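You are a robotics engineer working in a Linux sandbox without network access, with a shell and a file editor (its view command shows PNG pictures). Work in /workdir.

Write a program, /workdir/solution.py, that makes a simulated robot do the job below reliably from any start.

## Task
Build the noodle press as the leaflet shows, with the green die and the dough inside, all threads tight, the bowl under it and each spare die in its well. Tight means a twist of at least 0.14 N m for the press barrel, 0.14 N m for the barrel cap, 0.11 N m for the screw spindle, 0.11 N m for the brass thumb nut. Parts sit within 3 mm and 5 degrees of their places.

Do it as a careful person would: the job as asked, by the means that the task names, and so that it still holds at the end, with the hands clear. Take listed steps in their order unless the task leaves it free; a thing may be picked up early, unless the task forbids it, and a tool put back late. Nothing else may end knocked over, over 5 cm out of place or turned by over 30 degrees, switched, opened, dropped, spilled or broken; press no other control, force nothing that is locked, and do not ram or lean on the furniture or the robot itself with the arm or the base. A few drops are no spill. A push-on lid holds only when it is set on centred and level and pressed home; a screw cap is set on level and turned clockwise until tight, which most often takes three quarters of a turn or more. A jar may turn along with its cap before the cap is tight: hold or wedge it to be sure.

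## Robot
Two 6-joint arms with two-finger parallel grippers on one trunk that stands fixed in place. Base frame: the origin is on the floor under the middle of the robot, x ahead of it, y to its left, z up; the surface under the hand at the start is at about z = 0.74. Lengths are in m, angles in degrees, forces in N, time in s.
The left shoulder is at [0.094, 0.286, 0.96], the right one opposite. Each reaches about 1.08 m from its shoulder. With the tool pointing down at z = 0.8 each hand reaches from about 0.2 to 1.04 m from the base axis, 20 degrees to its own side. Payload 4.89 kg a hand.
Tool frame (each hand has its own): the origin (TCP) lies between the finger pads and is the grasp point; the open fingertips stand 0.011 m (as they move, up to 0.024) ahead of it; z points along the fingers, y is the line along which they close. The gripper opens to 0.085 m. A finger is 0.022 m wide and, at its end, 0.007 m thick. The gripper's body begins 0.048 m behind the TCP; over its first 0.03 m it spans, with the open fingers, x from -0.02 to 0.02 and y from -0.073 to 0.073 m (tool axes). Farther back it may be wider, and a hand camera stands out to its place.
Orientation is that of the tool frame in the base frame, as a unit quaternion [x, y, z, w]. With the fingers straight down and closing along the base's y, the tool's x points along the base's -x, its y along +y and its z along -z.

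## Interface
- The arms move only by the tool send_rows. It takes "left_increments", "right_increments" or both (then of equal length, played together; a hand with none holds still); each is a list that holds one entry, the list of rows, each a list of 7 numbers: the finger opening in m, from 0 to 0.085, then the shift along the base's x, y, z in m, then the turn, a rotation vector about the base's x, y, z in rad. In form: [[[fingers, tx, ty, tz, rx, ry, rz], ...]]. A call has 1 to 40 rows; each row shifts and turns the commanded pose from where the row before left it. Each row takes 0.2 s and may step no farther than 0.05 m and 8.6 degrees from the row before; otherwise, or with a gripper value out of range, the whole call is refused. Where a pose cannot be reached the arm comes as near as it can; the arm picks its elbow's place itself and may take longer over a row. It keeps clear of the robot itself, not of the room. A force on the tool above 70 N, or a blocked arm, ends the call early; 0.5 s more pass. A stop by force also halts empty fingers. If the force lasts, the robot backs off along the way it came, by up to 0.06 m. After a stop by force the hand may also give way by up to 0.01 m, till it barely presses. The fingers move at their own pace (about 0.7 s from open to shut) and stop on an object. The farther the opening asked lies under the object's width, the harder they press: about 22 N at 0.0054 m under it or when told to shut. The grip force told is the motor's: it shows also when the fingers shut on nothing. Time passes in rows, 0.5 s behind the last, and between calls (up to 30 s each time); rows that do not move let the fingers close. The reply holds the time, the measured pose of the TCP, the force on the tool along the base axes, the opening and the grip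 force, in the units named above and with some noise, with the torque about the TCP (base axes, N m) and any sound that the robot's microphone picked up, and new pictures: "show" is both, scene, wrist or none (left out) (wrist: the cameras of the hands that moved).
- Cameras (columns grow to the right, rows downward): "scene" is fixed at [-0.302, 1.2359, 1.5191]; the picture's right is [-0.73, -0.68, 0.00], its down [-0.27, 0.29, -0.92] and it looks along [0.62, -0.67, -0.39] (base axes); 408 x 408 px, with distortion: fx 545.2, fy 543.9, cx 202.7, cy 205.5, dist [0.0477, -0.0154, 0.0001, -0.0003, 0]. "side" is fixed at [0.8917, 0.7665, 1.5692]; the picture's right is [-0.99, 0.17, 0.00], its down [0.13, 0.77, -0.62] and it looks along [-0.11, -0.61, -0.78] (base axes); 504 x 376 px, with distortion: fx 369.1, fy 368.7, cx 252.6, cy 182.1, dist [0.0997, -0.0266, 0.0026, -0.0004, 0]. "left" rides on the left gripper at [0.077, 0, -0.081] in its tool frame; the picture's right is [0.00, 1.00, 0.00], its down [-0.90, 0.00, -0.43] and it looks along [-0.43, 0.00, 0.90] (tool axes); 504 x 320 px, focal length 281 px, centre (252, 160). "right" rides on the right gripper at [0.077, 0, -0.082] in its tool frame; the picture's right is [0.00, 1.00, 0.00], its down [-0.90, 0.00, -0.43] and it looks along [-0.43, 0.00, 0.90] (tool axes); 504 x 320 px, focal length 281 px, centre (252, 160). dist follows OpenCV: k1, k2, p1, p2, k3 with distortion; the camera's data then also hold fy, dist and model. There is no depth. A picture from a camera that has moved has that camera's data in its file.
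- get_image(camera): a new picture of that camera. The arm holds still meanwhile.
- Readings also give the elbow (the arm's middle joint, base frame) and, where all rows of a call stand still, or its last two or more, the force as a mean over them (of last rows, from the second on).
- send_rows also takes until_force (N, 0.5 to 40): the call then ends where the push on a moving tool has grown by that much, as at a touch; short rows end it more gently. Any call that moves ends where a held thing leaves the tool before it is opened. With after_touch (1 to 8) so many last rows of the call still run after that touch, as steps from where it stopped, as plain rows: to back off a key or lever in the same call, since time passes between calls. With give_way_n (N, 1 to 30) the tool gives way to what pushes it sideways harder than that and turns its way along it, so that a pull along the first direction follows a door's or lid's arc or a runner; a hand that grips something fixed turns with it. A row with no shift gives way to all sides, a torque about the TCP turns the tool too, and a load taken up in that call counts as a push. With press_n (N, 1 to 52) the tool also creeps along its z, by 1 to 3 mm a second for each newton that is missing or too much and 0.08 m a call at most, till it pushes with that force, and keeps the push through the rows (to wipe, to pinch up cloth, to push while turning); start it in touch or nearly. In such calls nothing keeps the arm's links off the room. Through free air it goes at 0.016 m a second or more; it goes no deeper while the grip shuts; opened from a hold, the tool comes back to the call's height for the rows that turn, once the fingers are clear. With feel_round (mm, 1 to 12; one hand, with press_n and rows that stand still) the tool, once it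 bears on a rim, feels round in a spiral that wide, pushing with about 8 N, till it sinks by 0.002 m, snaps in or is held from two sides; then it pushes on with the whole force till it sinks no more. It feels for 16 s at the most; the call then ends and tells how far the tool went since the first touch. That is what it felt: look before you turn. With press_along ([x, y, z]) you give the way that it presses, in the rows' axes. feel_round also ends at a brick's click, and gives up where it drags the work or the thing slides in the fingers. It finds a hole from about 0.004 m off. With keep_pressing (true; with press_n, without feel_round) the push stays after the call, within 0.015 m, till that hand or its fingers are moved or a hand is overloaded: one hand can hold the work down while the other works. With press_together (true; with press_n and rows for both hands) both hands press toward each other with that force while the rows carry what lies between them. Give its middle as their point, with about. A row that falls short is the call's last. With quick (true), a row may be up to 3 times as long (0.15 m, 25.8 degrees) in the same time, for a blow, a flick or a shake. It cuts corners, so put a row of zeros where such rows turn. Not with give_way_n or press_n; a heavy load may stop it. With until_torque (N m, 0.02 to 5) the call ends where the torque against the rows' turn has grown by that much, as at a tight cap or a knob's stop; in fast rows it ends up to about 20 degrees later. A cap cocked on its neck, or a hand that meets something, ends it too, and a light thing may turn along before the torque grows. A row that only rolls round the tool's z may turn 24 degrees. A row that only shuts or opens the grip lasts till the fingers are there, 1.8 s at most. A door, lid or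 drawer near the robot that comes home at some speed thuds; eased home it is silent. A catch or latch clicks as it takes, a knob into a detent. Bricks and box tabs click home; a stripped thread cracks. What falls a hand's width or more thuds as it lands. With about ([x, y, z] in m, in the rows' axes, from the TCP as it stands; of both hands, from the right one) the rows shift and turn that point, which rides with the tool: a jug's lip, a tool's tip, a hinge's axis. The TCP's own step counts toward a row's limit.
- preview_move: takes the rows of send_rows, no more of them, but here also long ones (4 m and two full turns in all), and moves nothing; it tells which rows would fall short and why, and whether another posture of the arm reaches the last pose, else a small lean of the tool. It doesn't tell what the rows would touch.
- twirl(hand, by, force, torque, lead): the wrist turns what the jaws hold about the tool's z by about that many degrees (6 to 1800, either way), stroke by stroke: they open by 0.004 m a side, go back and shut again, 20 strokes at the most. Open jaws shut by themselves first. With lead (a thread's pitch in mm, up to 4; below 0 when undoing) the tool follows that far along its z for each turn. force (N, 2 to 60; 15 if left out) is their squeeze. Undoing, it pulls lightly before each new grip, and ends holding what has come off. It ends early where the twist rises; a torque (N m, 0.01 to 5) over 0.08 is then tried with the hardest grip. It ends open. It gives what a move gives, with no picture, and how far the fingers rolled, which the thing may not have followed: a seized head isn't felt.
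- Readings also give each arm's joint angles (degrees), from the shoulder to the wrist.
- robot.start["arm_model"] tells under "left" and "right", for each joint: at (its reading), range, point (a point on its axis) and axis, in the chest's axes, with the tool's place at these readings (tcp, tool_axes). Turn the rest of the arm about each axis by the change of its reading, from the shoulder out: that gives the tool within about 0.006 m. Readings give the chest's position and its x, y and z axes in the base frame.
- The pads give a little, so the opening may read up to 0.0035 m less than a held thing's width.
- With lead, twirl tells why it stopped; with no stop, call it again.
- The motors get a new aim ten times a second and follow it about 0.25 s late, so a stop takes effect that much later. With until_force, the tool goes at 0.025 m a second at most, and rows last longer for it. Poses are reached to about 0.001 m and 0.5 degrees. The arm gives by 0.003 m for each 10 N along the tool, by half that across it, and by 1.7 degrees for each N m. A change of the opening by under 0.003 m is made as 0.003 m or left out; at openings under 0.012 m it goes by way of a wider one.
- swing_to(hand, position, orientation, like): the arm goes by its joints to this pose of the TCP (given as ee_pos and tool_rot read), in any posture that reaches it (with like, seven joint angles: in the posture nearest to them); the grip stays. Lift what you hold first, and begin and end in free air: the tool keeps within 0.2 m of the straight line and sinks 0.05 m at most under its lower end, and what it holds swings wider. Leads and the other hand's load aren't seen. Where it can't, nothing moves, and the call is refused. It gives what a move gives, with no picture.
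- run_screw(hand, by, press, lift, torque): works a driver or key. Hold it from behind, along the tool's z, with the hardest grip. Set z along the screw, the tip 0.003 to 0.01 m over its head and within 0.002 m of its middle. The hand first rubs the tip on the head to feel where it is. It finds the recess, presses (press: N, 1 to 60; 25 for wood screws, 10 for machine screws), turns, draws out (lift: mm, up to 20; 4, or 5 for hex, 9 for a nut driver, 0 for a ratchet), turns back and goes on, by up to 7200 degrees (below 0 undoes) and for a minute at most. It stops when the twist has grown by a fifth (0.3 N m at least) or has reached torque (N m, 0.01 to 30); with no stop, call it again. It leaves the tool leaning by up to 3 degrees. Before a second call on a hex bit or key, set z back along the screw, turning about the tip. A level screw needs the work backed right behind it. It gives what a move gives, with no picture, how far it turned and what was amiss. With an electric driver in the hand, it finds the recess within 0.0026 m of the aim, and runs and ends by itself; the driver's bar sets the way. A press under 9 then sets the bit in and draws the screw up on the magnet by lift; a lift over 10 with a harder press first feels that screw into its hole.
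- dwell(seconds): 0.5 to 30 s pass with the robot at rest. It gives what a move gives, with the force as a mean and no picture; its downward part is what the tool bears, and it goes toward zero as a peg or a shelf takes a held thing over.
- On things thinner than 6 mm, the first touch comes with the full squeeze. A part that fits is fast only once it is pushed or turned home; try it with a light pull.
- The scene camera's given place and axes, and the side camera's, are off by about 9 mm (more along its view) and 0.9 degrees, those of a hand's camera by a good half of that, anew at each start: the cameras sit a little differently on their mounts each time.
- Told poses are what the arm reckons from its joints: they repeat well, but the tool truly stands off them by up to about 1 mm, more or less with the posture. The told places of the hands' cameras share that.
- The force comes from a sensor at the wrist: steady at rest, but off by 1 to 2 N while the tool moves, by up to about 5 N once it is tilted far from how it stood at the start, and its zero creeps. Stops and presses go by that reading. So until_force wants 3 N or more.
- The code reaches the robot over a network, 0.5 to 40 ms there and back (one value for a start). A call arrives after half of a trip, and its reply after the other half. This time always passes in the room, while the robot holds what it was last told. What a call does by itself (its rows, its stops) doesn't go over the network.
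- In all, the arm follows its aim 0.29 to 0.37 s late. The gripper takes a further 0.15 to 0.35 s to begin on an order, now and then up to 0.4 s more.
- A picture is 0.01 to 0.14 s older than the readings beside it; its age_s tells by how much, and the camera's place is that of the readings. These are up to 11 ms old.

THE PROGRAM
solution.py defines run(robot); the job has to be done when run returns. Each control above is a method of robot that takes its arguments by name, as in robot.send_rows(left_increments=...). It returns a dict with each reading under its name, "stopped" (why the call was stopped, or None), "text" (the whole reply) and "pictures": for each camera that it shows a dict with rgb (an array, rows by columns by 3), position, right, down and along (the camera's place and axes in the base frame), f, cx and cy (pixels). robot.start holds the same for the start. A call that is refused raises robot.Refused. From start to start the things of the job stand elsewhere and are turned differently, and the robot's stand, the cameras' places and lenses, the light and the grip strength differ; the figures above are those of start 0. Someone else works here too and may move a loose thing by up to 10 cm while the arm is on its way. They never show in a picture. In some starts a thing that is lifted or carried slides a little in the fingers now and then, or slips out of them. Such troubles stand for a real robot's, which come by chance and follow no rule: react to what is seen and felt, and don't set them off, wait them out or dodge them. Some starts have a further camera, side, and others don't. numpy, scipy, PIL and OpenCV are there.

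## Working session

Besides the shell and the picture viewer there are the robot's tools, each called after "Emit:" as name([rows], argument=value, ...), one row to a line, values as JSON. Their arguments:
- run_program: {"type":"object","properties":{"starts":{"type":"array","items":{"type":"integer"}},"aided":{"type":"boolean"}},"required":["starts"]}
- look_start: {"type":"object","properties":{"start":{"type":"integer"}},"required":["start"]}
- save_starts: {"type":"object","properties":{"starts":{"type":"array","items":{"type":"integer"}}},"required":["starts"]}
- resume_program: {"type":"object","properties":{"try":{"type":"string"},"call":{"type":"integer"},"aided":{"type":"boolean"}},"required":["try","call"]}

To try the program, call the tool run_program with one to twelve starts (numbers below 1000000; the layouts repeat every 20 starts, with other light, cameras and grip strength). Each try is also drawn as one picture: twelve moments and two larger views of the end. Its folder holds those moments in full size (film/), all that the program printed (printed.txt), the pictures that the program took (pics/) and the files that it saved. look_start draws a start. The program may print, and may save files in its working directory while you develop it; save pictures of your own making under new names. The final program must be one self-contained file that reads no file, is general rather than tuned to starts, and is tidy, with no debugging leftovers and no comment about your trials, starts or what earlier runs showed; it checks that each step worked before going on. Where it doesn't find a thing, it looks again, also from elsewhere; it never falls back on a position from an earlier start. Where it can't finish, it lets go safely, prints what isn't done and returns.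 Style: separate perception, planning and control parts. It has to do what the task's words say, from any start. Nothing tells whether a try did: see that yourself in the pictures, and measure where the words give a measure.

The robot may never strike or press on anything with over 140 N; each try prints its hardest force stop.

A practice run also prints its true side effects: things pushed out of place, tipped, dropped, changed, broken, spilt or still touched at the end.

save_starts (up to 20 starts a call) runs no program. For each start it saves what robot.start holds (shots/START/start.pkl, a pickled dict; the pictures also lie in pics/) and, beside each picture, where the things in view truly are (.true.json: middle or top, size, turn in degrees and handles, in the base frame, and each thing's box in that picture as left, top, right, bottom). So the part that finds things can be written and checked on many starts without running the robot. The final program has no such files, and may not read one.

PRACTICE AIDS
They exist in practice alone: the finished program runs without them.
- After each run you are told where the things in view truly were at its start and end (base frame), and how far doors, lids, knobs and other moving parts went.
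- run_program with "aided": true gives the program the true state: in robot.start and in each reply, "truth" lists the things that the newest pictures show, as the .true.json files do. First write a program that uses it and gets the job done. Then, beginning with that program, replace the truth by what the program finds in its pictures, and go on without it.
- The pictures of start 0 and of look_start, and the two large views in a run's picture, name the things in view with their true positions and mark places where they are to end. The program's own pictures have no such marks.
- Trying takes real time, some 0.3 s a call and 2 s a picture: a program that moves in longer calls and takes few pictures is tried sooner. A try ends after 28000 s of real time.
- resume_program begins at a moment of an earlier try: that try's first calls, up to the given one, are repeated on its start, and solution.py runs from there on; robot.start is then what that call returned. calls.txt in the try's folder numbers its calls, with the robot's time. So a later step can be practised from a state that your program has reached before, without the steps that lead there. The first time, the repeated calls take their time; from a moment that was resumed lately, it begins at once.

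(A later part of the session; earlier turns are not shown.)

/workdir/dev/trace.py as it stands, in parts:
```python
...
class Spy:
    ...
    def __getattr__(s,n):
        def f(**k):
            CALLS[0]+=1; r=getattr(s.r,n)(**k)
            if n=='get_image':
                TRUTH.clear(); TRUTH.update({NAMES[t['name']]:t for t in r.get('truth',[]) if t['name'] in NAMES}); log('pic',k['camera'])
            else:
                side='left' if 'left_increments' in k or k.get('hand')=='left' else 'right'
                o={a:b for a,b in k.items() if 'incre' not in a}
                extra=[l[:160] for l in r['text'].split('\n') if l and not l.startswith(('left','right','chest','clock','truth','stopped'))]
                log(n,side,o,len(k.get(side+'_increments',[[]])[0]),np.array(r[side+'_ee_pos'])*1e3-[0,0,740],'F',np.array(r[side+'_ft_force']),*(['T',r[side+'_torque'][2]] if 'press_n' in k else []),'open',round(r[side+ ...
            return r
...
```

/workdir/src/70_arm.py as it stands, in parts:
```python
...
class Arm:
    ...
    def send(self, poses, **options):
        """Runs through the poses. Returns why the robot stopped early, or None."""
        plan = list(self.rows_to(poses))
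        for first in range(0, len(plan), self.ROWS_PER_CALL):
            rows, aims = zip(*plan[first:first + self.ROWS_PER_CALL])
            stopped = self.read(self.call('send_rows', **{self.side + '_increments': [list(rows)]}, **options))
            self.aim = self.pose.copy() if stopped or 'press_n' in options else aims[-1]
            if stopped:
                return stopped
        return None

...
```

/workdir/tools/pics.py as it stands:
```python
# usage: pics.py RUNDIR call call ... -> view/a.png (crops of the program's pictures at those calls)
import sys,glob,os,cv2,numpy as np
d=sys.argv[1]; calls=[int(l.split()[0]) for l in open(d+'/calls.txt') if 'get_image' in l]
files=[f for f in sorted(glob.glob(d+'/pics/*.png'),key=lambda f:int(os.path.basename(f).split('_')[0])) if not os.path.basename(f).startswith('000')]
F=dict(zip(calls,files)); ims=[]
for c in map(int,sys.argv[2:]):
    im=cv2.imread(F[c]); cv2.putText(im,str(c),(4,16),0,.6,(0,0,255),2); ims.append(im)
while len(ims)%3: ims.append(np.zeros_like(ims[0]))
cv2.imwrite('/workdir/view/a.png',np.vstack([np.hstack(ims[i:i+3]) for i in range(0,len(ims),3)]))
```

Emit:
run_program(starts=[280,281,282,283,284,285,286,287,288,289,290,291])

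```text
start 280: the program ran to its end; ended at 1265 s after 395 calls; force stops 0; side effects: none; picture: runs/059_start280/film.png
truly, at the start (base frame, m): noodle press stand middle [0.796, 0.075, 0.79], turned -93.0 degrees; enamel bowl middle [0.629, 0.3, 0.762], turned 79.0 degrees; green noodle die middle [0.876, -0.244, 0.746], turned -134.0 degrees; white noodle die middle [0.888, -0.166, 0.746], turned -67.0 degrees; orange noodle die middle [0.794, -0.318, 0.746], turned 126.0 degrees; blue noodle die middle [0.584, -0.095, 0.746], turned 77.0 degrees; rice dough middle [0.892, 0.263, 0.761], turned 29.0 degrees; brass piston middle [0.954, 0.395, 0.754], turned 16.0 degrees; red hand wheel middle [0.61, -0.263, 0.746], turned -163.0 degrees; press barrel middle [0.984, 0.213, 0.767], turned 138.0 degrees; barrel cap middle [0.756, 0.519, 0.754], turned 171.0 degrees; screw spindle middle [0.829, -0.416, 0.752], turned -52.0 degrees; brass thumb nut middle [0.594, 0.075, 0.749], turned 170.0 degrees; spindle holder middle [0.685, -0.14, 0.755], turned -90.0 degrees; green saucer middle [0.82, 0.4, 0.743], turned -90.0 degrees
truly, at the end (base frame, m): noodle press stand middle [0.796, 0.075, 0.79], turned -94.0 degrees; enamel bowl middle [0.799, 0.11, 0.782], turned 106.0 degrees; green noodle die middle [0.799, 0.109, 0.843], turned -137.0 degrees; white noodle die middle [0.731, -0.019, 0.762], turned -71.0 degrees; orange noodle die middle [0.79, -0.023, 0.762], turned -127.0 degrees; blue noodle die middle [0.85, -0.026, 0.762], turned 42.0 degrees; rice dough middle [0.799, 0.109, 0.87], turned 22.0 degrees; brass piston middle [0.798, 0.11, 0.905], turned 10.0 degrees; red hand wheel middle [0.798, 0.11, 0.994], turned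 -6.0 degrees; press barrel middle [0.798, 0.11, 0.875], turned 67.0 degrees; barrel cap middle [0.798, 0.11, 0.923], turned -116.0 degrees; screw spindle middle [0.798, 0.11, 0.967], turned -10.0 degrees; brass thumb nut middle [0.798, 0.11, 1.009], turned -103.0 degrees
Trouble: the orange die left the fingers
Trouble: the spindle left the fingers
The noodle press is built.

start 281: the program ran to its end; ended at 1360 s after 452 calls; force stops 0; side effects: none; picture: runs/059_start281/film.png
truly, at the start (base frame, m): noodle press stand middle [0.675, 0.059, 0.79], turned -89.0 degrees; enamel bowl middle [0.469, 0.354, 0.762], turned -32.0 degrees; green noodle die middle [0.85, 0.006, 0.746], turned 102.0 degrees; white noodle die middle [0.467, 0.045, 0.746], turned 79.0 degrees; orange noodle die middle [0.477, -0.068, 0.746], turned 121.0 degrees; blue noodle die middle [0.618, -0.228, 0.746], turned -34.0 degrees; rice dough middle [0.801, 0.236, 0.761], turned -177.0 degrees; brass piston middle [0.513, 0.116, 0.754], turned 2.0 degrees; red hand wheel middle [0.489, -0.37, 0.746], turned -1.0 degrees; press barrel middle [0.82, 0.339, 0.767], turned -147.0 degrees; barrel cap middle [0.377, 0.075, 0.754], turned -69.0 degrees; screw spindle middle [0.342, -0.126, 0.752], turned 101.0 degrees; brass thumb nut middle [0.675, -0.328, 0.749], turned 18.0 degrees; leaflet middle [0.925, -0.269, 0.873], turned -99.0 degrees; green saucer middle [0.67, 0.35, 0.743], turned -90.0 degrees; spindle holder middle [0.535, -0.19, 0.755], turned -90.0 degrees
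truly, at the end (base frame, m): noodle press stand middle [0.675, 0.06, 0.79], turned -89.0 degrees; enamel bowl middle [0.675, 0.094, 0.782], turned -19.0 degrees; green noodle die middle [0.674, 0.095, 0.843], turned 102.0 degrees; white noodle die middle [0.616, -0.039, 0.762], turned 125.0 degrees; orange noodle die middle [0.676, -0.039, 0.762], turned 152.0 degrees; blue noodle die middle [0.736, -0.038, 0.762], turned -33.0 degrees; rice dough middle [0.674, 0.095, 0.87], turned -179.0 degrees; brass piston middle [0.675, 0.094, 0.905], turned 1.0 degrees; red hand wheel middle [0.674, 0.095, 0.994], turned 124.0 degrees; press barrel middle [0.674, 0.095, 0.875], turned 150.0 degrees; barrel cap middle [0.674, 0.095, 0.923], turned 17.0 degrees; screw spindle middle [0.674, 0.095, 0.967], turned 120.0 degrees; brass thumb nut middle [0.674, 0.095, 1.009], turned -169.0 degrees
Trouble: the thumb nut left the fingers
Trouble: the thumb nut left the fingers
Trouble: the thumb nut left the fingers
The noodle press is built.

start 282: the program ran to its end; ended at 1280 s after 407 calls; force stops 0; side effects: none; picture: runs/059_start282/film.png
truly, at the start (base frame, m): noodle press stand middle [0.834, 0.029, 0.79], turned -91.0 degrees; enamel bowl middle [0.695, 0.422, 0.762], turned 3.0 degrees; green noodle die middle [0.831, -0.162, 0.746], turned 155.0 degrees; white noodle die middle [0.663, -0.088, 0.746], turned -147.0 degrees; orange noodle die middle [0.812, -0.272, 0.746], turned -112.0 degrees; blue noodle die middle [0.763, -0.392, 0.746], turned -149.0 degrees; rice dough middle [1.01, 0.155, 0.761], turned -169.0 degrees; brass piston middle [0.87, 0.238, 0.754], turned 57.0 degrees; red hand wheel middle [0.661, -0.294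, 0.746], turned 102.0 degrees; press barrel middle [0.574, 0.139, 0.767], turned 136.0 degrees; barrel cap middle [0.821, 0.488, 0.754], turned 55.0 degrees; screw spindle middle [0.641, -0.413, 0.752], turned -20.0 degrees; brass thumb nut middle [0.905, -0.192, 0.749], turned 145.0 degrees; spindle holder middle [0.685, -0.19, 0.755], turned -90.0 degrees; green saucer middle [0.82, 0.35, 0.743], turned -90.0 degrees
truly, at the end (base frame, m): noodle press stand middle [0.817, 0.029, 0.79], turned -92.0 degrees; enamel bowl middle [0.821, 0.064, 0.782], turned -58.0 degrees; green noodle die middle [0.819, 0.063, 0.843], turned 153.0 degrees; white noodle die middle [0.754, -0.067, 0.762], turned -150.0 degrees; orange noodle die middle [0.813, -0.07, 0.762], turned -54.0 degrees; blue noodle die middle [0.872, -0.07, 0.762], turned -150.0 degrees; rice dough middle [0.819, 0.063, 0.87], turned -172.0 degrees; brass piston middle [0.819, 0.064, 0.905], turned 48.0 degrees; red hand wheel middle [0.819, 0.064, 0.994], turned -6.0 degrees; press barrel middle [0.819, 0.064, 0.875], turned 59.0 degrees; barrel cap middle [0.819, 0.064, 0.923], turned 125.0 degrees; screw spindle middle [0.819, 0.064, 0.967], turned 87.0 degrees; brass thumb nut middle [0.819, 0.064, 1.009], turned -135.0 degrees
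The noodle press is built.

start 283: the program ran to its end; ended at 1179 s after 364 calls; force stops 0; side effects: none; picture: runs/059_start283/film.png
truly, at the start (base frame, m): noodle press stand middle [0.669, -0.092, 0.79], turned -91.0 degrees; enamel bowl middle [0.338, 0.084, 0.762], turned -38.0 degrees; green noodle die middle [0.77, -0.452, 0.746], turned 59.0 degrees; white noodle die middle [0.486, -0.216, 0.746], turned 88.0 degrees; orange noodle die middle [0.862, -0.013, 0.746], turned 1.0 degrees; blue noodle die middle [0.687, -0.434, 0.746], turned 133.0 degrees; rice dough middle [0.588, 0.216, 0.761], turned -52.0 degrees; brass piston middle [0.466, 0.334, 0.754], turned -1.0 degrees; red hand wheel middle [0.389, -0.466, 0.746], turned -179.0 degrees; press barrel middle [0.751, 0.144, 0.767], turned 99.0 degrees; barrel cap middle [0.499, -0.109, 0.754], turned 4.0 degrees; screw spindle middle [0.349, -0.208, 0.752], turned -156.0 degrees; brass thumb nut middle [0.707, -0.288, 0.749], turned -51.0 degrees; spindle holder middle [0.535, -0.29, 0.755], turned -90.0 degrees; green saucer middle [0.67, 0.25, 0.743], turned -90.0 degrees; leaflet middle [0.917, -0.361, 0.873], turned -89.0 degrees
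truly, at the end (base frame, m): noodle press stand middle [0.668, -0.093, 0.79], turned -92.0 degrees; enamel bowl middle [0.669, -0.059, 0.782], turned 19.0 degrees; green noodle die middle [0.67, -0.058, 0.843], turned 58.0 degrees; white noodle die middle [0.606, -0.19, 0.762], turned 116.0 degrees; orange noodle die middle [0.666, -0.192, 0.762], turned 47.0 degrees; blue noodle die middle [0.725, -0.193, 0.762], turned 132.0 degrees; rice dough middle [0.67, -0.059, 0.87], turned -52.0 degrees; brass piston middle [0.67, -0.058, 0.905], turned -3.0 degrees; red hand wheel middle [0.669, -0.058, 0.994], turned -72.0 degrees; press barrel middle [0.669, -0.058, 0.875], turned -106.0 degrees; barrel cap middle [0.669, -0.058, 0.923], turned 93.0 degrees; screw spindle middle [0.669, -0.058, 0.967], turned -77.0 degrees; brass thumb nut middle [0.669, -0.058, 1.009], turned 40.0 degrees; spindle holder middle [0.535, -0.29, 0.755], turned -90.0 degrees
The noodle press is built.

start 284: the program ran to its end; ended at 1158 s after 359 calls; force stops 0; side effects: none; picture: runs/059_start284/film.png
truly, at the start (base frame, m): noodle press stand middle [0.717, -0.123, 0.79], turned 179.0 degrees; enamel bowl middle [0.485, 0.181, 0.762], turned 75.0 degrees; green noodle die middle [0.828, -0.39, 0.746], turned -63.0 degrees; white noodle die middle [0.717, -0.425, 0.746], turned 127.0 degrees; orange noodle die middle [0.63, -0.455, 0.746], turned -177.0 degrees; blue noodle die middle [0.522, -0.066, 0.746], turned -36.0 degrees; rice dough middle [0.49, 0.297, 0.761], turned -136.0 degrees; brass piston middle [0.708, 0.328, 0.754], turned -120.0 degrees; red hand wheel middle [0.438, -0.236, 0.746], turned -14.0 degrees; press barrel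 middle [0.785, 0.094, 0.767], turned -104.0 degrees; barrel cap middle [0.567, 0.048, 0.754], turned 57.0 degrees; screw spindle middle [0.766, -0.299, 0.752], turned -78.0 degrees; brass thumb nut middle [0.662, -0.319, 0.749], turned -30.0 degrees; green saucer middle [0.72, 0.25, 0.743], turned -90.0 degrees; spindle holder middle [0.585, -0.29, 0.755], turned -90.0 degrees; leaflet middle [0.989, -0.321, 0.873], turned -91.0 degrees
truly, at the end (base frame, m): noodle press stand middle [0.717, -0.123, 0.79], turned 178.0 degrees; enamel bowl middle [0.751, -0.125, 0.782], turned 71.0 degrees; green noodle die middle [0.751, -0.124, 0.843], turned -62.0 degrees; white noodle die middle [0.62, -0.062, 0.762], turned 126.0 degrees; orange noodle die middle [0.619, -0.12, 0.762], turned -179.0 degrees; blue noodle die middle [0.616, -0.18, 0.762], turned -38.0 degrees; rice dough middle [0.752, -0.123, 0.87], turned -135.0 degrees; brass piston middle [0.752, -0.124, 0.905], turned -123.0 degrees; red hand wheel middle [0.752, -0.124, 0.994], turned 78.0 degrees; press barrel middle [0.752, -0.124, 0.875], turned -108.0 degrees; barrel cap middle [0.752, -0.124, 0.923], turned 145.0 degrees; screw spindle middle [0.752, -0.124, 0.967], turned 74.0 degrees; brass thumb nut middle [0.752, -0.124, 1.009], turned 58.0 degrees
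Trouble: the fingers missed the green die
The noodle press is built.

start 285: the program ran to its end; ended at 1434 s after 467 calls; force stops 0; side effects: none; picture: runs/059_start285/film.png
truly, at the start (base frame, m): noodle press stand middle [0.762, 0.089, 0.79], turned -91.0 degrees; enamel bowl middle [0.522, 0.167, 0.762], turned -105.0 degrees; green noodle die middle [0.462, -0.242, 0.746], turned -166.0 degrees; white noodle die middle [0.869, -0.199, 0.746], turned 22.0 degrees; orange noodle die middle [0.781, -0.272, 0.746], turned -23.0 degrees; blue noodle die middle [0.681, -0.424, 0.746], turned -55.0 degrees; rice dough middle [0.926, 0.065, 0.761], turned -113.0 degrees; brass piston middle [0.694, 0.35, 0.754], turned -13.0 degrees; red hand wheel middle [0.567, 0.007, 0.746], turned -20.0 degrees; press barrel middle [0.78, 0.456, 0.767], turned -45.0 degrees; barrel cap middle [0.928, 0.251, 0.754], turned 18.0 degrees; screw spindle middle [0.792, -0.113, 0.752], turned -57.0 degrees; brass thumb nut middle [0.781, -0.2, 0.749], turned 15.0 degrees; green saucer middle [0.77, 0.35, 0.743], turned -90.0 degrees; spindle holder middle [0.635, -0.19, 0.755], turned -90.0 degrees
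truly, at the end (base frame, m): noodle press stand middle [0.761, 0.089, 0.79], turned -92.0 degrees; enamel bowl middle [0.763, 0.125, 0.782], turned -64.0 degrees; green noodle die middle [0.762, 0.124, 0.843], turned -167.0 degrees; white noodle die middle [0.699, -0.007, 0.762], turned 14.0 degrees; orange noodle die middle [0.759, -0.009, 0.762], turned 36.0 degrees; blue noodle die middle [0.819, -0.01, 0.762], turned -56.0 degrees; rice dough middle [0.763, 0.125, 0.87], turned -120.0 degrees; brass piston middle [0.763, 0.124, 0.905], turned -17.0 degrees; red hand wheel middle [0.763, 0.124, 0.994], turned 177.0 degrees; press barrel middle [0.762, 0.124, 0.875], turned -45.0 degrees; barrel cap middle [0.762, 0.124, 0.923], turned 175.0 degrees; screw spindle middle [0.762, 0.124, 0.967], turned 88.0 degrees; brass thumb nut middle [0.762, 0.124, 1.009], turned 100.0 degrees
Trouble: the barrel left the fingers
Trouble: the cap slid in the fingers
Trouble: the wheel slid in the fingers
Trouble: the thumb nut left the fingers
The noodle press is built.

start 286: the program ran to its end; ended at 1193 s after 373 calls; force stops 0; side effects: none; picture: runs/059_start286/film.png
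truly, at the start (base frame, m): noodle press stand middle [0.723, -0.017, 0.79], turned -89.0 degrees; enamel bowl middle [0.609, 0.193, 0.762], turned -89.0 degrees; green noodle die middle [0.891, 0.0, 0.746], turned -117.0 degrees; white noodle die middle [0.837, -0.222, 0.746], turned -112.0 degrees; orange noodle die middle [0.71, -0.218, 0.746], turned 143.0 degrees; blue noodle die middle [0.551, 0.047, 0.746], turned -30.0 degrees; rice dough middle [0.466, 0.095, 0.761], turned -69.0 degrees; brass piston middle [0.589, 0.317, 0.754], turned -157.0 degrees; red hand wheel middle [0.49, -0.392, 0.746], turned 63.0 degrees; press barrel middle [0.871, 0.172, 0.767], turned -94.0 degrees; barrel cap middle [0.422, 0.194, 0.754], turned -168.0 degrees; screw spindle middle [0.468, -0.151, 0.752], turned -67.0 degrees; brass thumb nut middle [0.572, -0.129, 0.749], turned 37.0 degrees; spindle holder middle [0.585, -0.24, 0.755], turned -90.0 degrees; green saucer middle [0.72, 0.3, 0.743], turned -90.0 degrees
truly, at the end (base frame, m): noodle press stand middle [0.723, -0.017, 0.79], turned -90.0 degrees; enamel bowl middle [0.723, 0.018, 0.782], turned -45.0 degrees; green noodle die middle [0.724, 0.018, 0.843], turned -118.0 degrees; white noodle die middle [0.662, -0.115, 0.762], turned -112.0 degrees; orange noodle die middle [0.722, -0.116, 0.762], turned -157.0 degrees; blue noodle die middle [0.781, -0.115, 0.762], turned -75.0 degrees; rice dough middle [0.723, 0.018, 0.87], turned -69.0 degrees; brass piston middle [0.723, 0.018, 0.905], turned -162.0 degrees; red hand wheel middle [0.723, 0.018, 0.994], turned 107.0 degrees; press barrel middle [0.723, 0.018, 0.875], turned -120.0 degrees; barrel cap middle [0.723, 0.018, 0.923], turned -79.0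 degrees; screw spindle middle [0.723, 0.018, 0.967], turned -75.0 degrees; brass thumb nut middle [0.723, 0.018, 1.009], turned 125.0 degrees
The noodle press is built.

start 287: the program ran to its end; ended at 1160 s after 369 calls; force stops 0; side effects: none; picture: runs/059_start287/film.png
truly, at the start (base frame, m): noodle press stand middle [0.697, -0.061, 0.79], turned 14.0 degrees; enamel bowl middle [0.562, 0.152, 0.762], turned -89.0 degrees; green noodle die middle [0.773, -0.375, 0.746], turned -51.0 degrees; white noodle die middle [0.531, -0.229, 0.746], turned -17.0 degrees; orange noodle die middle [0.432, -0.222, 0.746], turned -138.0 degrees; blue noodle die middle [0.731, -0.277, 0.746], turned -44.0 degrees; rice dough middle [1.004, 0.099, 0.761], turned 97.0 degrees; brass piston middle [0.453, 0.082, 0.754], turned -141.0 degrees; red hand wheel middle [0.597, -0.441, 0.746], turned 179.0 degrees; press barrel middle [0.904, 0.36, 0.767], turned 5.0 degrees; barrel cap middle [0.53, 0.329, 0.754], turned -108.0 degrees; screw spindle middle [0.834, -0.285, 0.752], turned 146.0 degrees; brass thumb nut middle [0.706, -0.373, 0.749], turned -81.0 degrees; spindle holder middle [0.635, -0.29, 0.755], turned -90.0 degrees; green saucer middle [0.77, 0.25, 0.743], turned -90.0 degrees
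truly, at the end (base frame, m): noodle press stand middle [0.697, -0.061, 0.79], turned 14.0 degrees; enamel bowl middle [0.663, -0.068, 0.782], turned -93.0 degrees; green noodle die middle [0.664, -0.07, 0.843], turned -53.0 degrees; white noodle die middle [0.806, -0.095, 0.762], turned -18.0 degrees; orange noodle die middle [0.792, -0.038, 0.762], turned -138.0 degrees; blue noodle die middle [0.778, 0.021, 0.762], turned -45.0 degrees; rice dough middle [0.664, -0.071, 0.87], turned 94.0 degrees; brass piston middle [0.663, -0.07, 0.905], turned -135.0 degrees; red hand wheel middle [0.663, -0.07, 0.994], turned -76.0 degrees; press barrel middle [0.663, -0.07, 0.875], turned 101.0 degrees; barrel cap middle [0.663, -0.07, 0.923], turned -17.0 degrees; screw spindle middle [0.663, -0.07, 0.967], turned -78.0 degrees; brass thumb nut middle [0.663, -0.07, 1.009], turned 7.0 degrees
The noodle press is built.

start 288: the program ran to its end; ended at 1267 s after 403 calls; force stops 0; side effects: none; picture: runs/059_start288/film.png
truly, at the start (base frame, m): noodle press stand middle [0.78, 0.002, 0.79], turned -91.0 degrees; enamel bowl middle [0.604, 0.391, 0.762], turned -108.0 degrees; green noodle die middle [0.786, -0.441, 0.746], turned -177.0 degrees; white noodle die middle [0.752, -0.209, 0.746], turned 161.0 degrees; orange noodle die middle [0.618, -0.075, 0.746], turned 26.0 degrees; blue noodle die middle [0.86, -0.365, 0.746], turned 158.0 degrees; rice dough middle [0.762, 0.4, 0.761], turned 101.0 degrees; brass piston middle [0.995, 0.196, 0.754], turned 173.0 degrees; red hand wheel middle [0.604, -0.451, 0.746], turned 137.0 degrees; press barrel middle [0.539, 0.035, 0.767], turned -112.0 degrees; barrel cap middle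 [0.665, 0.211, 0.754], turned -54.0 degrees; screw spindle middle [0.515, -0.102, 0.752], turned -74.0 degrees; brass thumb nut middle [0.828, -0.276, 0.749], turned 74.0 degrees; spindle holder middle [0.635, -0.24, 0.755], turned -90.0 degrees; green saucer middle [0.77, 0.3, 0.743], turned -90.0 degrees
truly, at the end (base frame, m): noodle press stand middle [0.779, 0.002, 0.79], turned -91.0 degrees; enamel bowl middle [0.782, 0.037, 0.782], turned -85.0 degrees; green noodle die middle [0.779, 0.037, 0.843], turned -179.0 degrees; white noodle die middle [0.718, -0.095, 0.762], turned 160.0 degrees; orange noodle die middle [0.777, -0.097, 0.762], turned 70.0 degrees; blue noodle die middle [0.837, -0.098, 0.762], turned 153.0 degrees; rice dough middle [0.78, 0.037, 0.87], turned 98.0 degrees; brass piston middle [0.779, 0.037, 0.905], turned 165.0 degrees; red hand wheel middle [0.781, 0.038, 0.994], turned -106.0 degrees; press barrel middle [0.78, 0.037, 0.875], turned -106.0 degrees; barrel cap middle [0.78, 0.037, 0.923], turned 19.0 degrees; screw spindle middle [0.78, 0.037, 0.967], turned 162.0 degrees; brass thumb nut middle [0.78, 0.037, 1.009], turned 163.0 degrees
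Trouble: the fingers missed the blue die
Trouble: the spindle slid in the fingers
The noodle press is built.

start 289: the program ran to its end; ended at 1176 s after 372 calls; force stops 0; side effects: none; picture: runs/059_start289/film.png
truly, at the start (base frame, m): noodle press stand middle [0.787, -0.122, 0.79], turned -91.0 degrees; enamel bowl middle [0.67, 0.22, 0.762], turned -90.0 degrees; green noodle die middle [0.702, -0.336, 0.746], turned -109.0 degrees; white noodle die middle [0.624, -0.315, 0.746], turned -101.0 degrees; orange noodle die middle [0.854, -0.35, 0.746], turned 85.0 degrees; blue noodle die middle [0.574, 0.032, 0.746], turned 90.0 degrees; rice dough middle [0.641, 0.037, 0.761], turned 17.0 degrees; brass piston middle [0.551, 0.304, 0.754], turned -173.0 degrees; red hand wheel middle [0.625, -0.457, 0.746], turned 55.0 degrees; press barrel middle [0.958, 0.085, 0.767], turned 145.0 degrees; barrel cap middle [0.551, 0.186, 0.754], turned 105.0 degrees; screw spindle middle [0.575, -0.112, 0.752], turned -28.0 degrees; brass thumb nut middle [0.648, -0.072, 0.749], turned 79.0 degrees; green saucer middle [0.77, 0.3, 0.743], turned -90.0 degrees; spindle holder middle [0.635, -0.24, 0.755], turned -90.0 degrees
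truly, at the end (base frame, m): noodle press stand middle [0.787, -0.122, 0.79], turned -91.0 degrees; enamel bowl middle [0.789, -0.086, 0.782], turned -121.0 degrees; green noodle die middle [0.787, -0.087, 0.843], turned -110.0 degrees; white noodle die middle [0.726, -0.219, 0.762], turned -102.0 degrees; orange noodle die middle [0.785, -0.218, 0.762], turned 144.0 degrees; blue noodle die middle [0.844, -0.22, 0.762], turned 43.0 degrees; rice dough middle [0.786, -0.086, 0.87], turned 16.0 degrees; brass piston middle [0.787, -0.086, 0.905], turned -176.0 degrees; red hand wheel middle [0.787, -0.086, 0.994], turned 166.0 degrees; press barrel middle [0.787, -0.087, 0.875], turned 134.0 degrees; barrel cap middle [0.787, -0.087, 0.923], turned -167.0 degrees; screw spindle middle [0.787, -0.087, 0.967], turned 73.0 degrees; brass thumb nut middle [0.787, -0.087, 1.009], turned 166.0 degrees
Trouble: the fingers missed the bowl
The noodle press is built.

start 290: the program ran to its end; ended at 1106 s after 358 calls; force stops 0; side effects: none; picture: runs/059_start290/film.png
truly, at the start (base frame, m): noodle press stand middle [0.694, 0.009, 0.79], turned -98.0 degrees; enamel bowl middle [0.448, 0.287, 0.762], turned 17.0 degrees; green noodle die middle [0.336, -0.277, 0.746], turned -178.0 degrees; white noodle die middle [0.538, -0.059, 0.746], turned -110.0 degrees; orange noodle die middle [0.678, -0.322, 0.746], turned 68.0 degrees; blue noodle die middle [0.405, -0.068, 0.746], turned 162.0 degrees; rice dough middle [0.64, 0.426, 0.761], turned -7.0 degrees; brass piston middle [0.508, 0.132, 0.754], turned 145.0 degrees; red hand wheel middle [0.531, -0.412, 0.746], turned 104.0 degrees; press barrel middle [0.613, 0.25,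 0.767], turned 17.0 degrees; barrel cap middle [0.728, 0.215, 0.754], turned -61.0 degrees; screw spindle middle [0.532, 0.004, 0.752], turned 157.0 degrees; brass thumb nut middle [0.409, 0.071, 0.749], turned -80.0 degrees; green saucer middle [0.67, 0.35, 0.743], turned -90.0 degrees; spindle holder middle [0.535, -0.19, 0.755], turned -90.0 degrees; leaflet middle [0.944, -0.24, 0.873], turned -87.0 degrees
truly, at the end (base frame, m): noodle press stand middle [0.695, 0.009, 0.79], turned -99.0 degrees; enamel bowl middle [0.701, 0.043, 0.782], turned 37.0 degrees; green noodle die middle [0.701, 0.043, 0.843], turned -174.0 degrees; white noodle die middle [0.621, -0.079, 0.762], turned -149.0 degrees; orange noodle die middle [0.68, -0.089, 0.762], turned 135.0 degrees; blue noodle die middle [0.739, -0.097, 0.762], turned 108.0 degrees; rice dough middle [0.701, 0.043, 0.87], turned -6.0 degrees; brass piston middle [0.7, 0.043, 0.905], turned 155.0 degrees; red hand wheel middle [0.7, 0.043, 0.994], turned -134.0 degrees; press barrel middle [0.7, 0.043, 0.875], turned -95.0 degrees; barrel cap middle [0.7, 0.043, 0.923], turned 33.0 degrees; screw spindle middle [0.7, 0.043, 0.967], turned 131.0 degrees; brass thumb nut middle [0.7, 0.043, 1.009], turned 18.0 degrees
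The noodle press is built.

start 291: the program ran to its end; ended at 1146 s after 367 calls; force stops 0; side effects: none; picture: runs/059_start291/film.png
truly, at the start (base frame, m): noodle press stand middle [0.695, -0.109, 0.79], turned -85.0 degrees; enamel bowl middle [0.473, 0.265, 0.762], turned 155.0 degrees; green noodle die middle [0.478, -0.471, 0.746], turned 135.0 degrees; white noodle die middle [0.464, -0.218, 0.746], turned -58.0 degrees; orange noodle die middle [0.773, -0.296, 0.746], turned -108.0 degrees; blue noodle die middle [0.672, -0.336, 0.746], turned 110.0 degrees; rice dough middle [0.597, 0.249, 0.761], turned -99.0 degrees; brass piston middle [0.544, -0.014, 0.754], turned 66.0 degrees; red hand wheel middle [0.622, -0.477, 0.746], turned -163.0 degrees; press barrel middle [0.846, 0.167, 0.767], turned 100.0 degrees; barrel cap middle [0.484, 0.084, 0.754], turned 72.0 degrees; screw spindle middle [0.546, -0.167, 0.752], turned -46.0 degrees; brass thumb nut middle [0.433, -0.075, 0.749], turned -84.0 degrees; spindle holder middle [0.535, -0.34, 0.755], turned -90.0 degrees; green saucer middle [0.67, 0.2, 0.743], turned -90.0 degrees; leaflet middle [0.953, -0.308, 0.873], turned -89.0 degrees
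truly, at the end (base frame, m): noodle press stand middle [0.695, -0.109, 0.79], turned -85.0 degrees; enamel bowl middle [0.694, -0.074, 0.782], turned 98.0 degrees; green noodle die middle [0.693, -0.075, 0.843], turned 140.0 degrees; white noodle die middle [0.644, -0.212, 0.762], turned -53.0 degrees; orange noodle die middle [0.704, -0.208, 0.762], turned -35.0 degrees; blue noodle die middle [0.763, -0.202, 0.762], turned 115.0 degrees; rice dough middle [0.693, -0.076, 0.87], turned -98.0 degrees; brass piston middle [0.693, -0.075, 0.905], turned 77.0 degrees; red hand wheel middle [0.693, -0.074, 0.994], turned -70.0 degrees; press barrel middle [0.693, -0.074, 0.875], turned -100.0 degrees; barrel cap middle [0.693, -0.074, 0.923], turned 165.0 degrees; screw spindle middle [0.693, -0.074, 0.967], turned -71.0 degrees; brass thumb nut middle [0.693, -0.074, 1.009], turned 12.0 degrees; spindle holder middle [0.535, -0.34, 0.755], turned -90.0 degrees
Trouble: the fingers missed the orange die
The noodle press is built.
```

```bash
cd /workdir; sed -n '335,425p' runs/059_start281/calls.txt | cut -c1-110 | awk '{printf "%s | ", $0} END{print ""}' | sed 's/send_rows/s/g; s/get_image/IMG/g; s/  */ /g' | cut -c1-2500
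```

```text
335 899.3 s s | 336 899.3 s IMG | 337 922.0 s s | 338 922.0 s IMG | 339 924.0 s s | 340 926.6 s s | 341 928.9 s s | 342 928.9 s IMG | 343 931.1 s s | 344 937.0 s s | 345 938.5 s s | 346 939.6 s s | 347 939.6 s IMG | 348 940.7 s s | 349 945.3 s s | 350 947.3 s s | 351 949.6 s s | 352 967.0 s s | 353 968.5 s s | 354 968.5 s IMG | 355 980.1 s s | 356 980.1 s IMG | 357 982.0 s s | 358 984.7 s s | 359 987.0 s s | 360 987.0 s IMG | 361 989.1 s s | 362 996.1 s s | 363 997.5 s s | 364 998.6 s s | 365 998.6 s IMG | 366 999.7 s s | 367 1004.5 s s | 368 1006.5 s s | 369 1008.8 s s | 370 1012.1 s s | 371 1012.2 s IMG | 372 1014.1 s s | 373 1016.8 s s | 374 1019.0 s s | 375 1019.0 s IMG | 376 1021.2 s s | 377 1025.6 s s | 378 1027.9 s s | 379 1031.1 s s | 380 1031.1 s IMG | 381 1038.0 s s | 382 1038.0 s IMG | 383 1042.3 s s | 384 1042.3 s IMG | 385 1048.5 s s | 386 1048.5 s IMG | 387 1057.3 s s | 388 1058.4 s s | 389 1058.4 s IMG | 390 1076.2 s s | 391 1076.2 s IMG | 392 1077.9 s s | 393 1080.6 s s | 394 1083.0 s s | 395 1083.0 s IMG | 396 1085.2 s s | 397 1092.0 s s | 398 1093.4 s s | 399 1094.5 s s | 400 1094.5 s IMG | 401 1095.7 s s | 402 1100.1 s s | 403 1102.2 s s | 404 1104.3 s s | 405 1106.8 s s | 406 1106.8 s IMG | 407 1108.7 s s | 408 1111.4 s s | 409 1113.5 s s | 410 1113.5 s IMG | 411 1115.3 s s | 412 1117.6 s s | 413 1120.3 s s | 414 1120.3 s IMG | 415 1123.8 s s | 416 1123.8 s IMG | 417 1128.8 s s | 418 1128.8 s IMG | 419 1136.8 s s | 420 1136.8 s IMG | 421 1145.1 s s | 422 1145.1 s IMG | 423 1146.8 s s | 424 1147.9 s s | 425 1150.6 s s | 
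```

View /workdir/runs/059_start281/film.png

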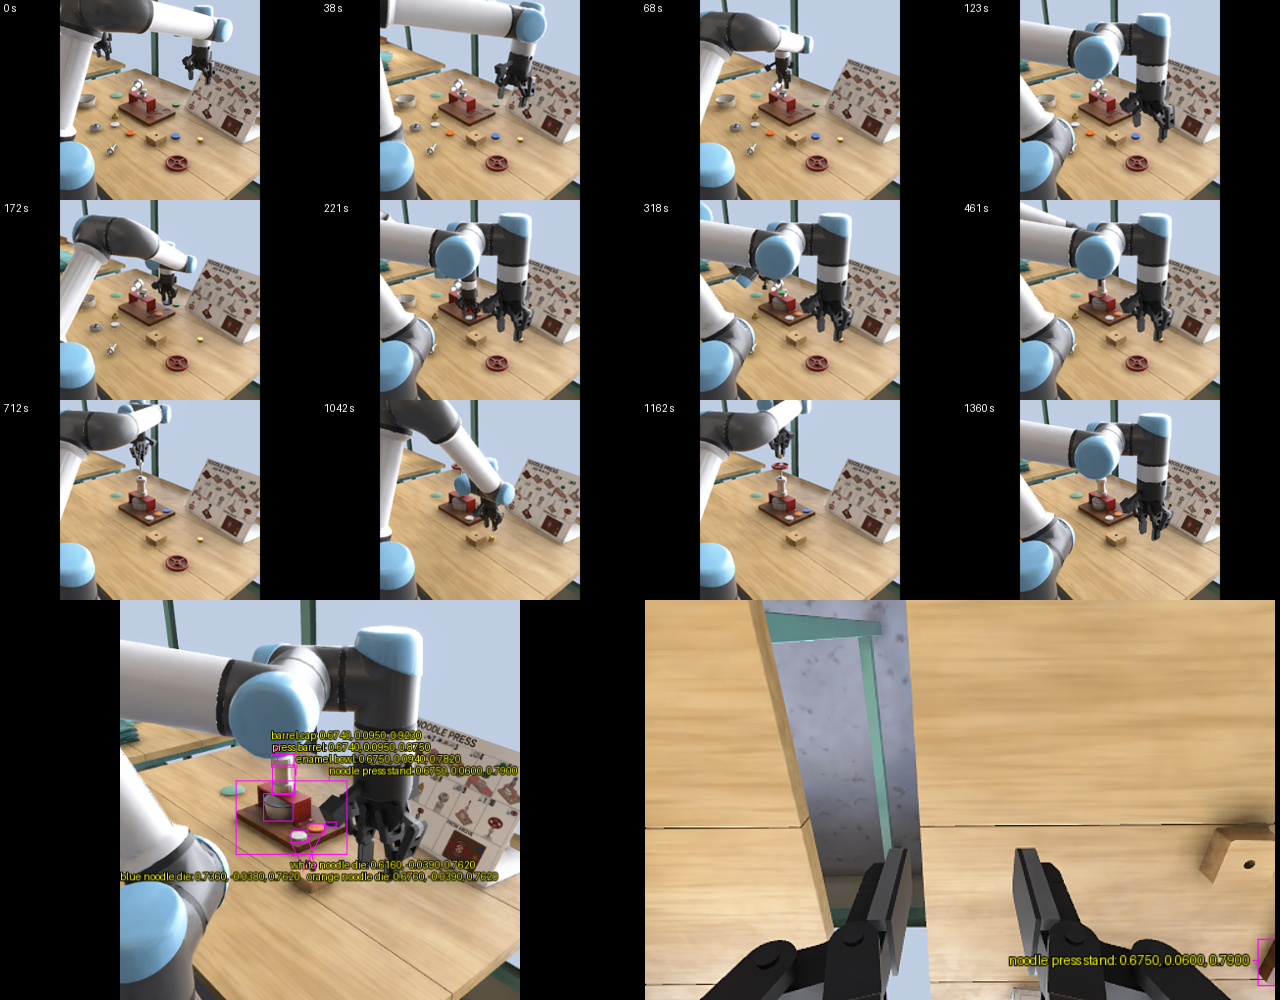

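```bash
cd /workdir; python3 tools/pics.py runs/059_start281 342 347 354 360 365 371 375 380 395 400 410 414; python3 -c "
import cv2; im=cv2.imread('/workdir/view/a.png'); cv2.imwrite('/workdir/view/a.png',cv2.resize(im,None,fx=.8,fy=.8,interpolation=cv2.INTER_AREA))"
```

```text
(no output)
```

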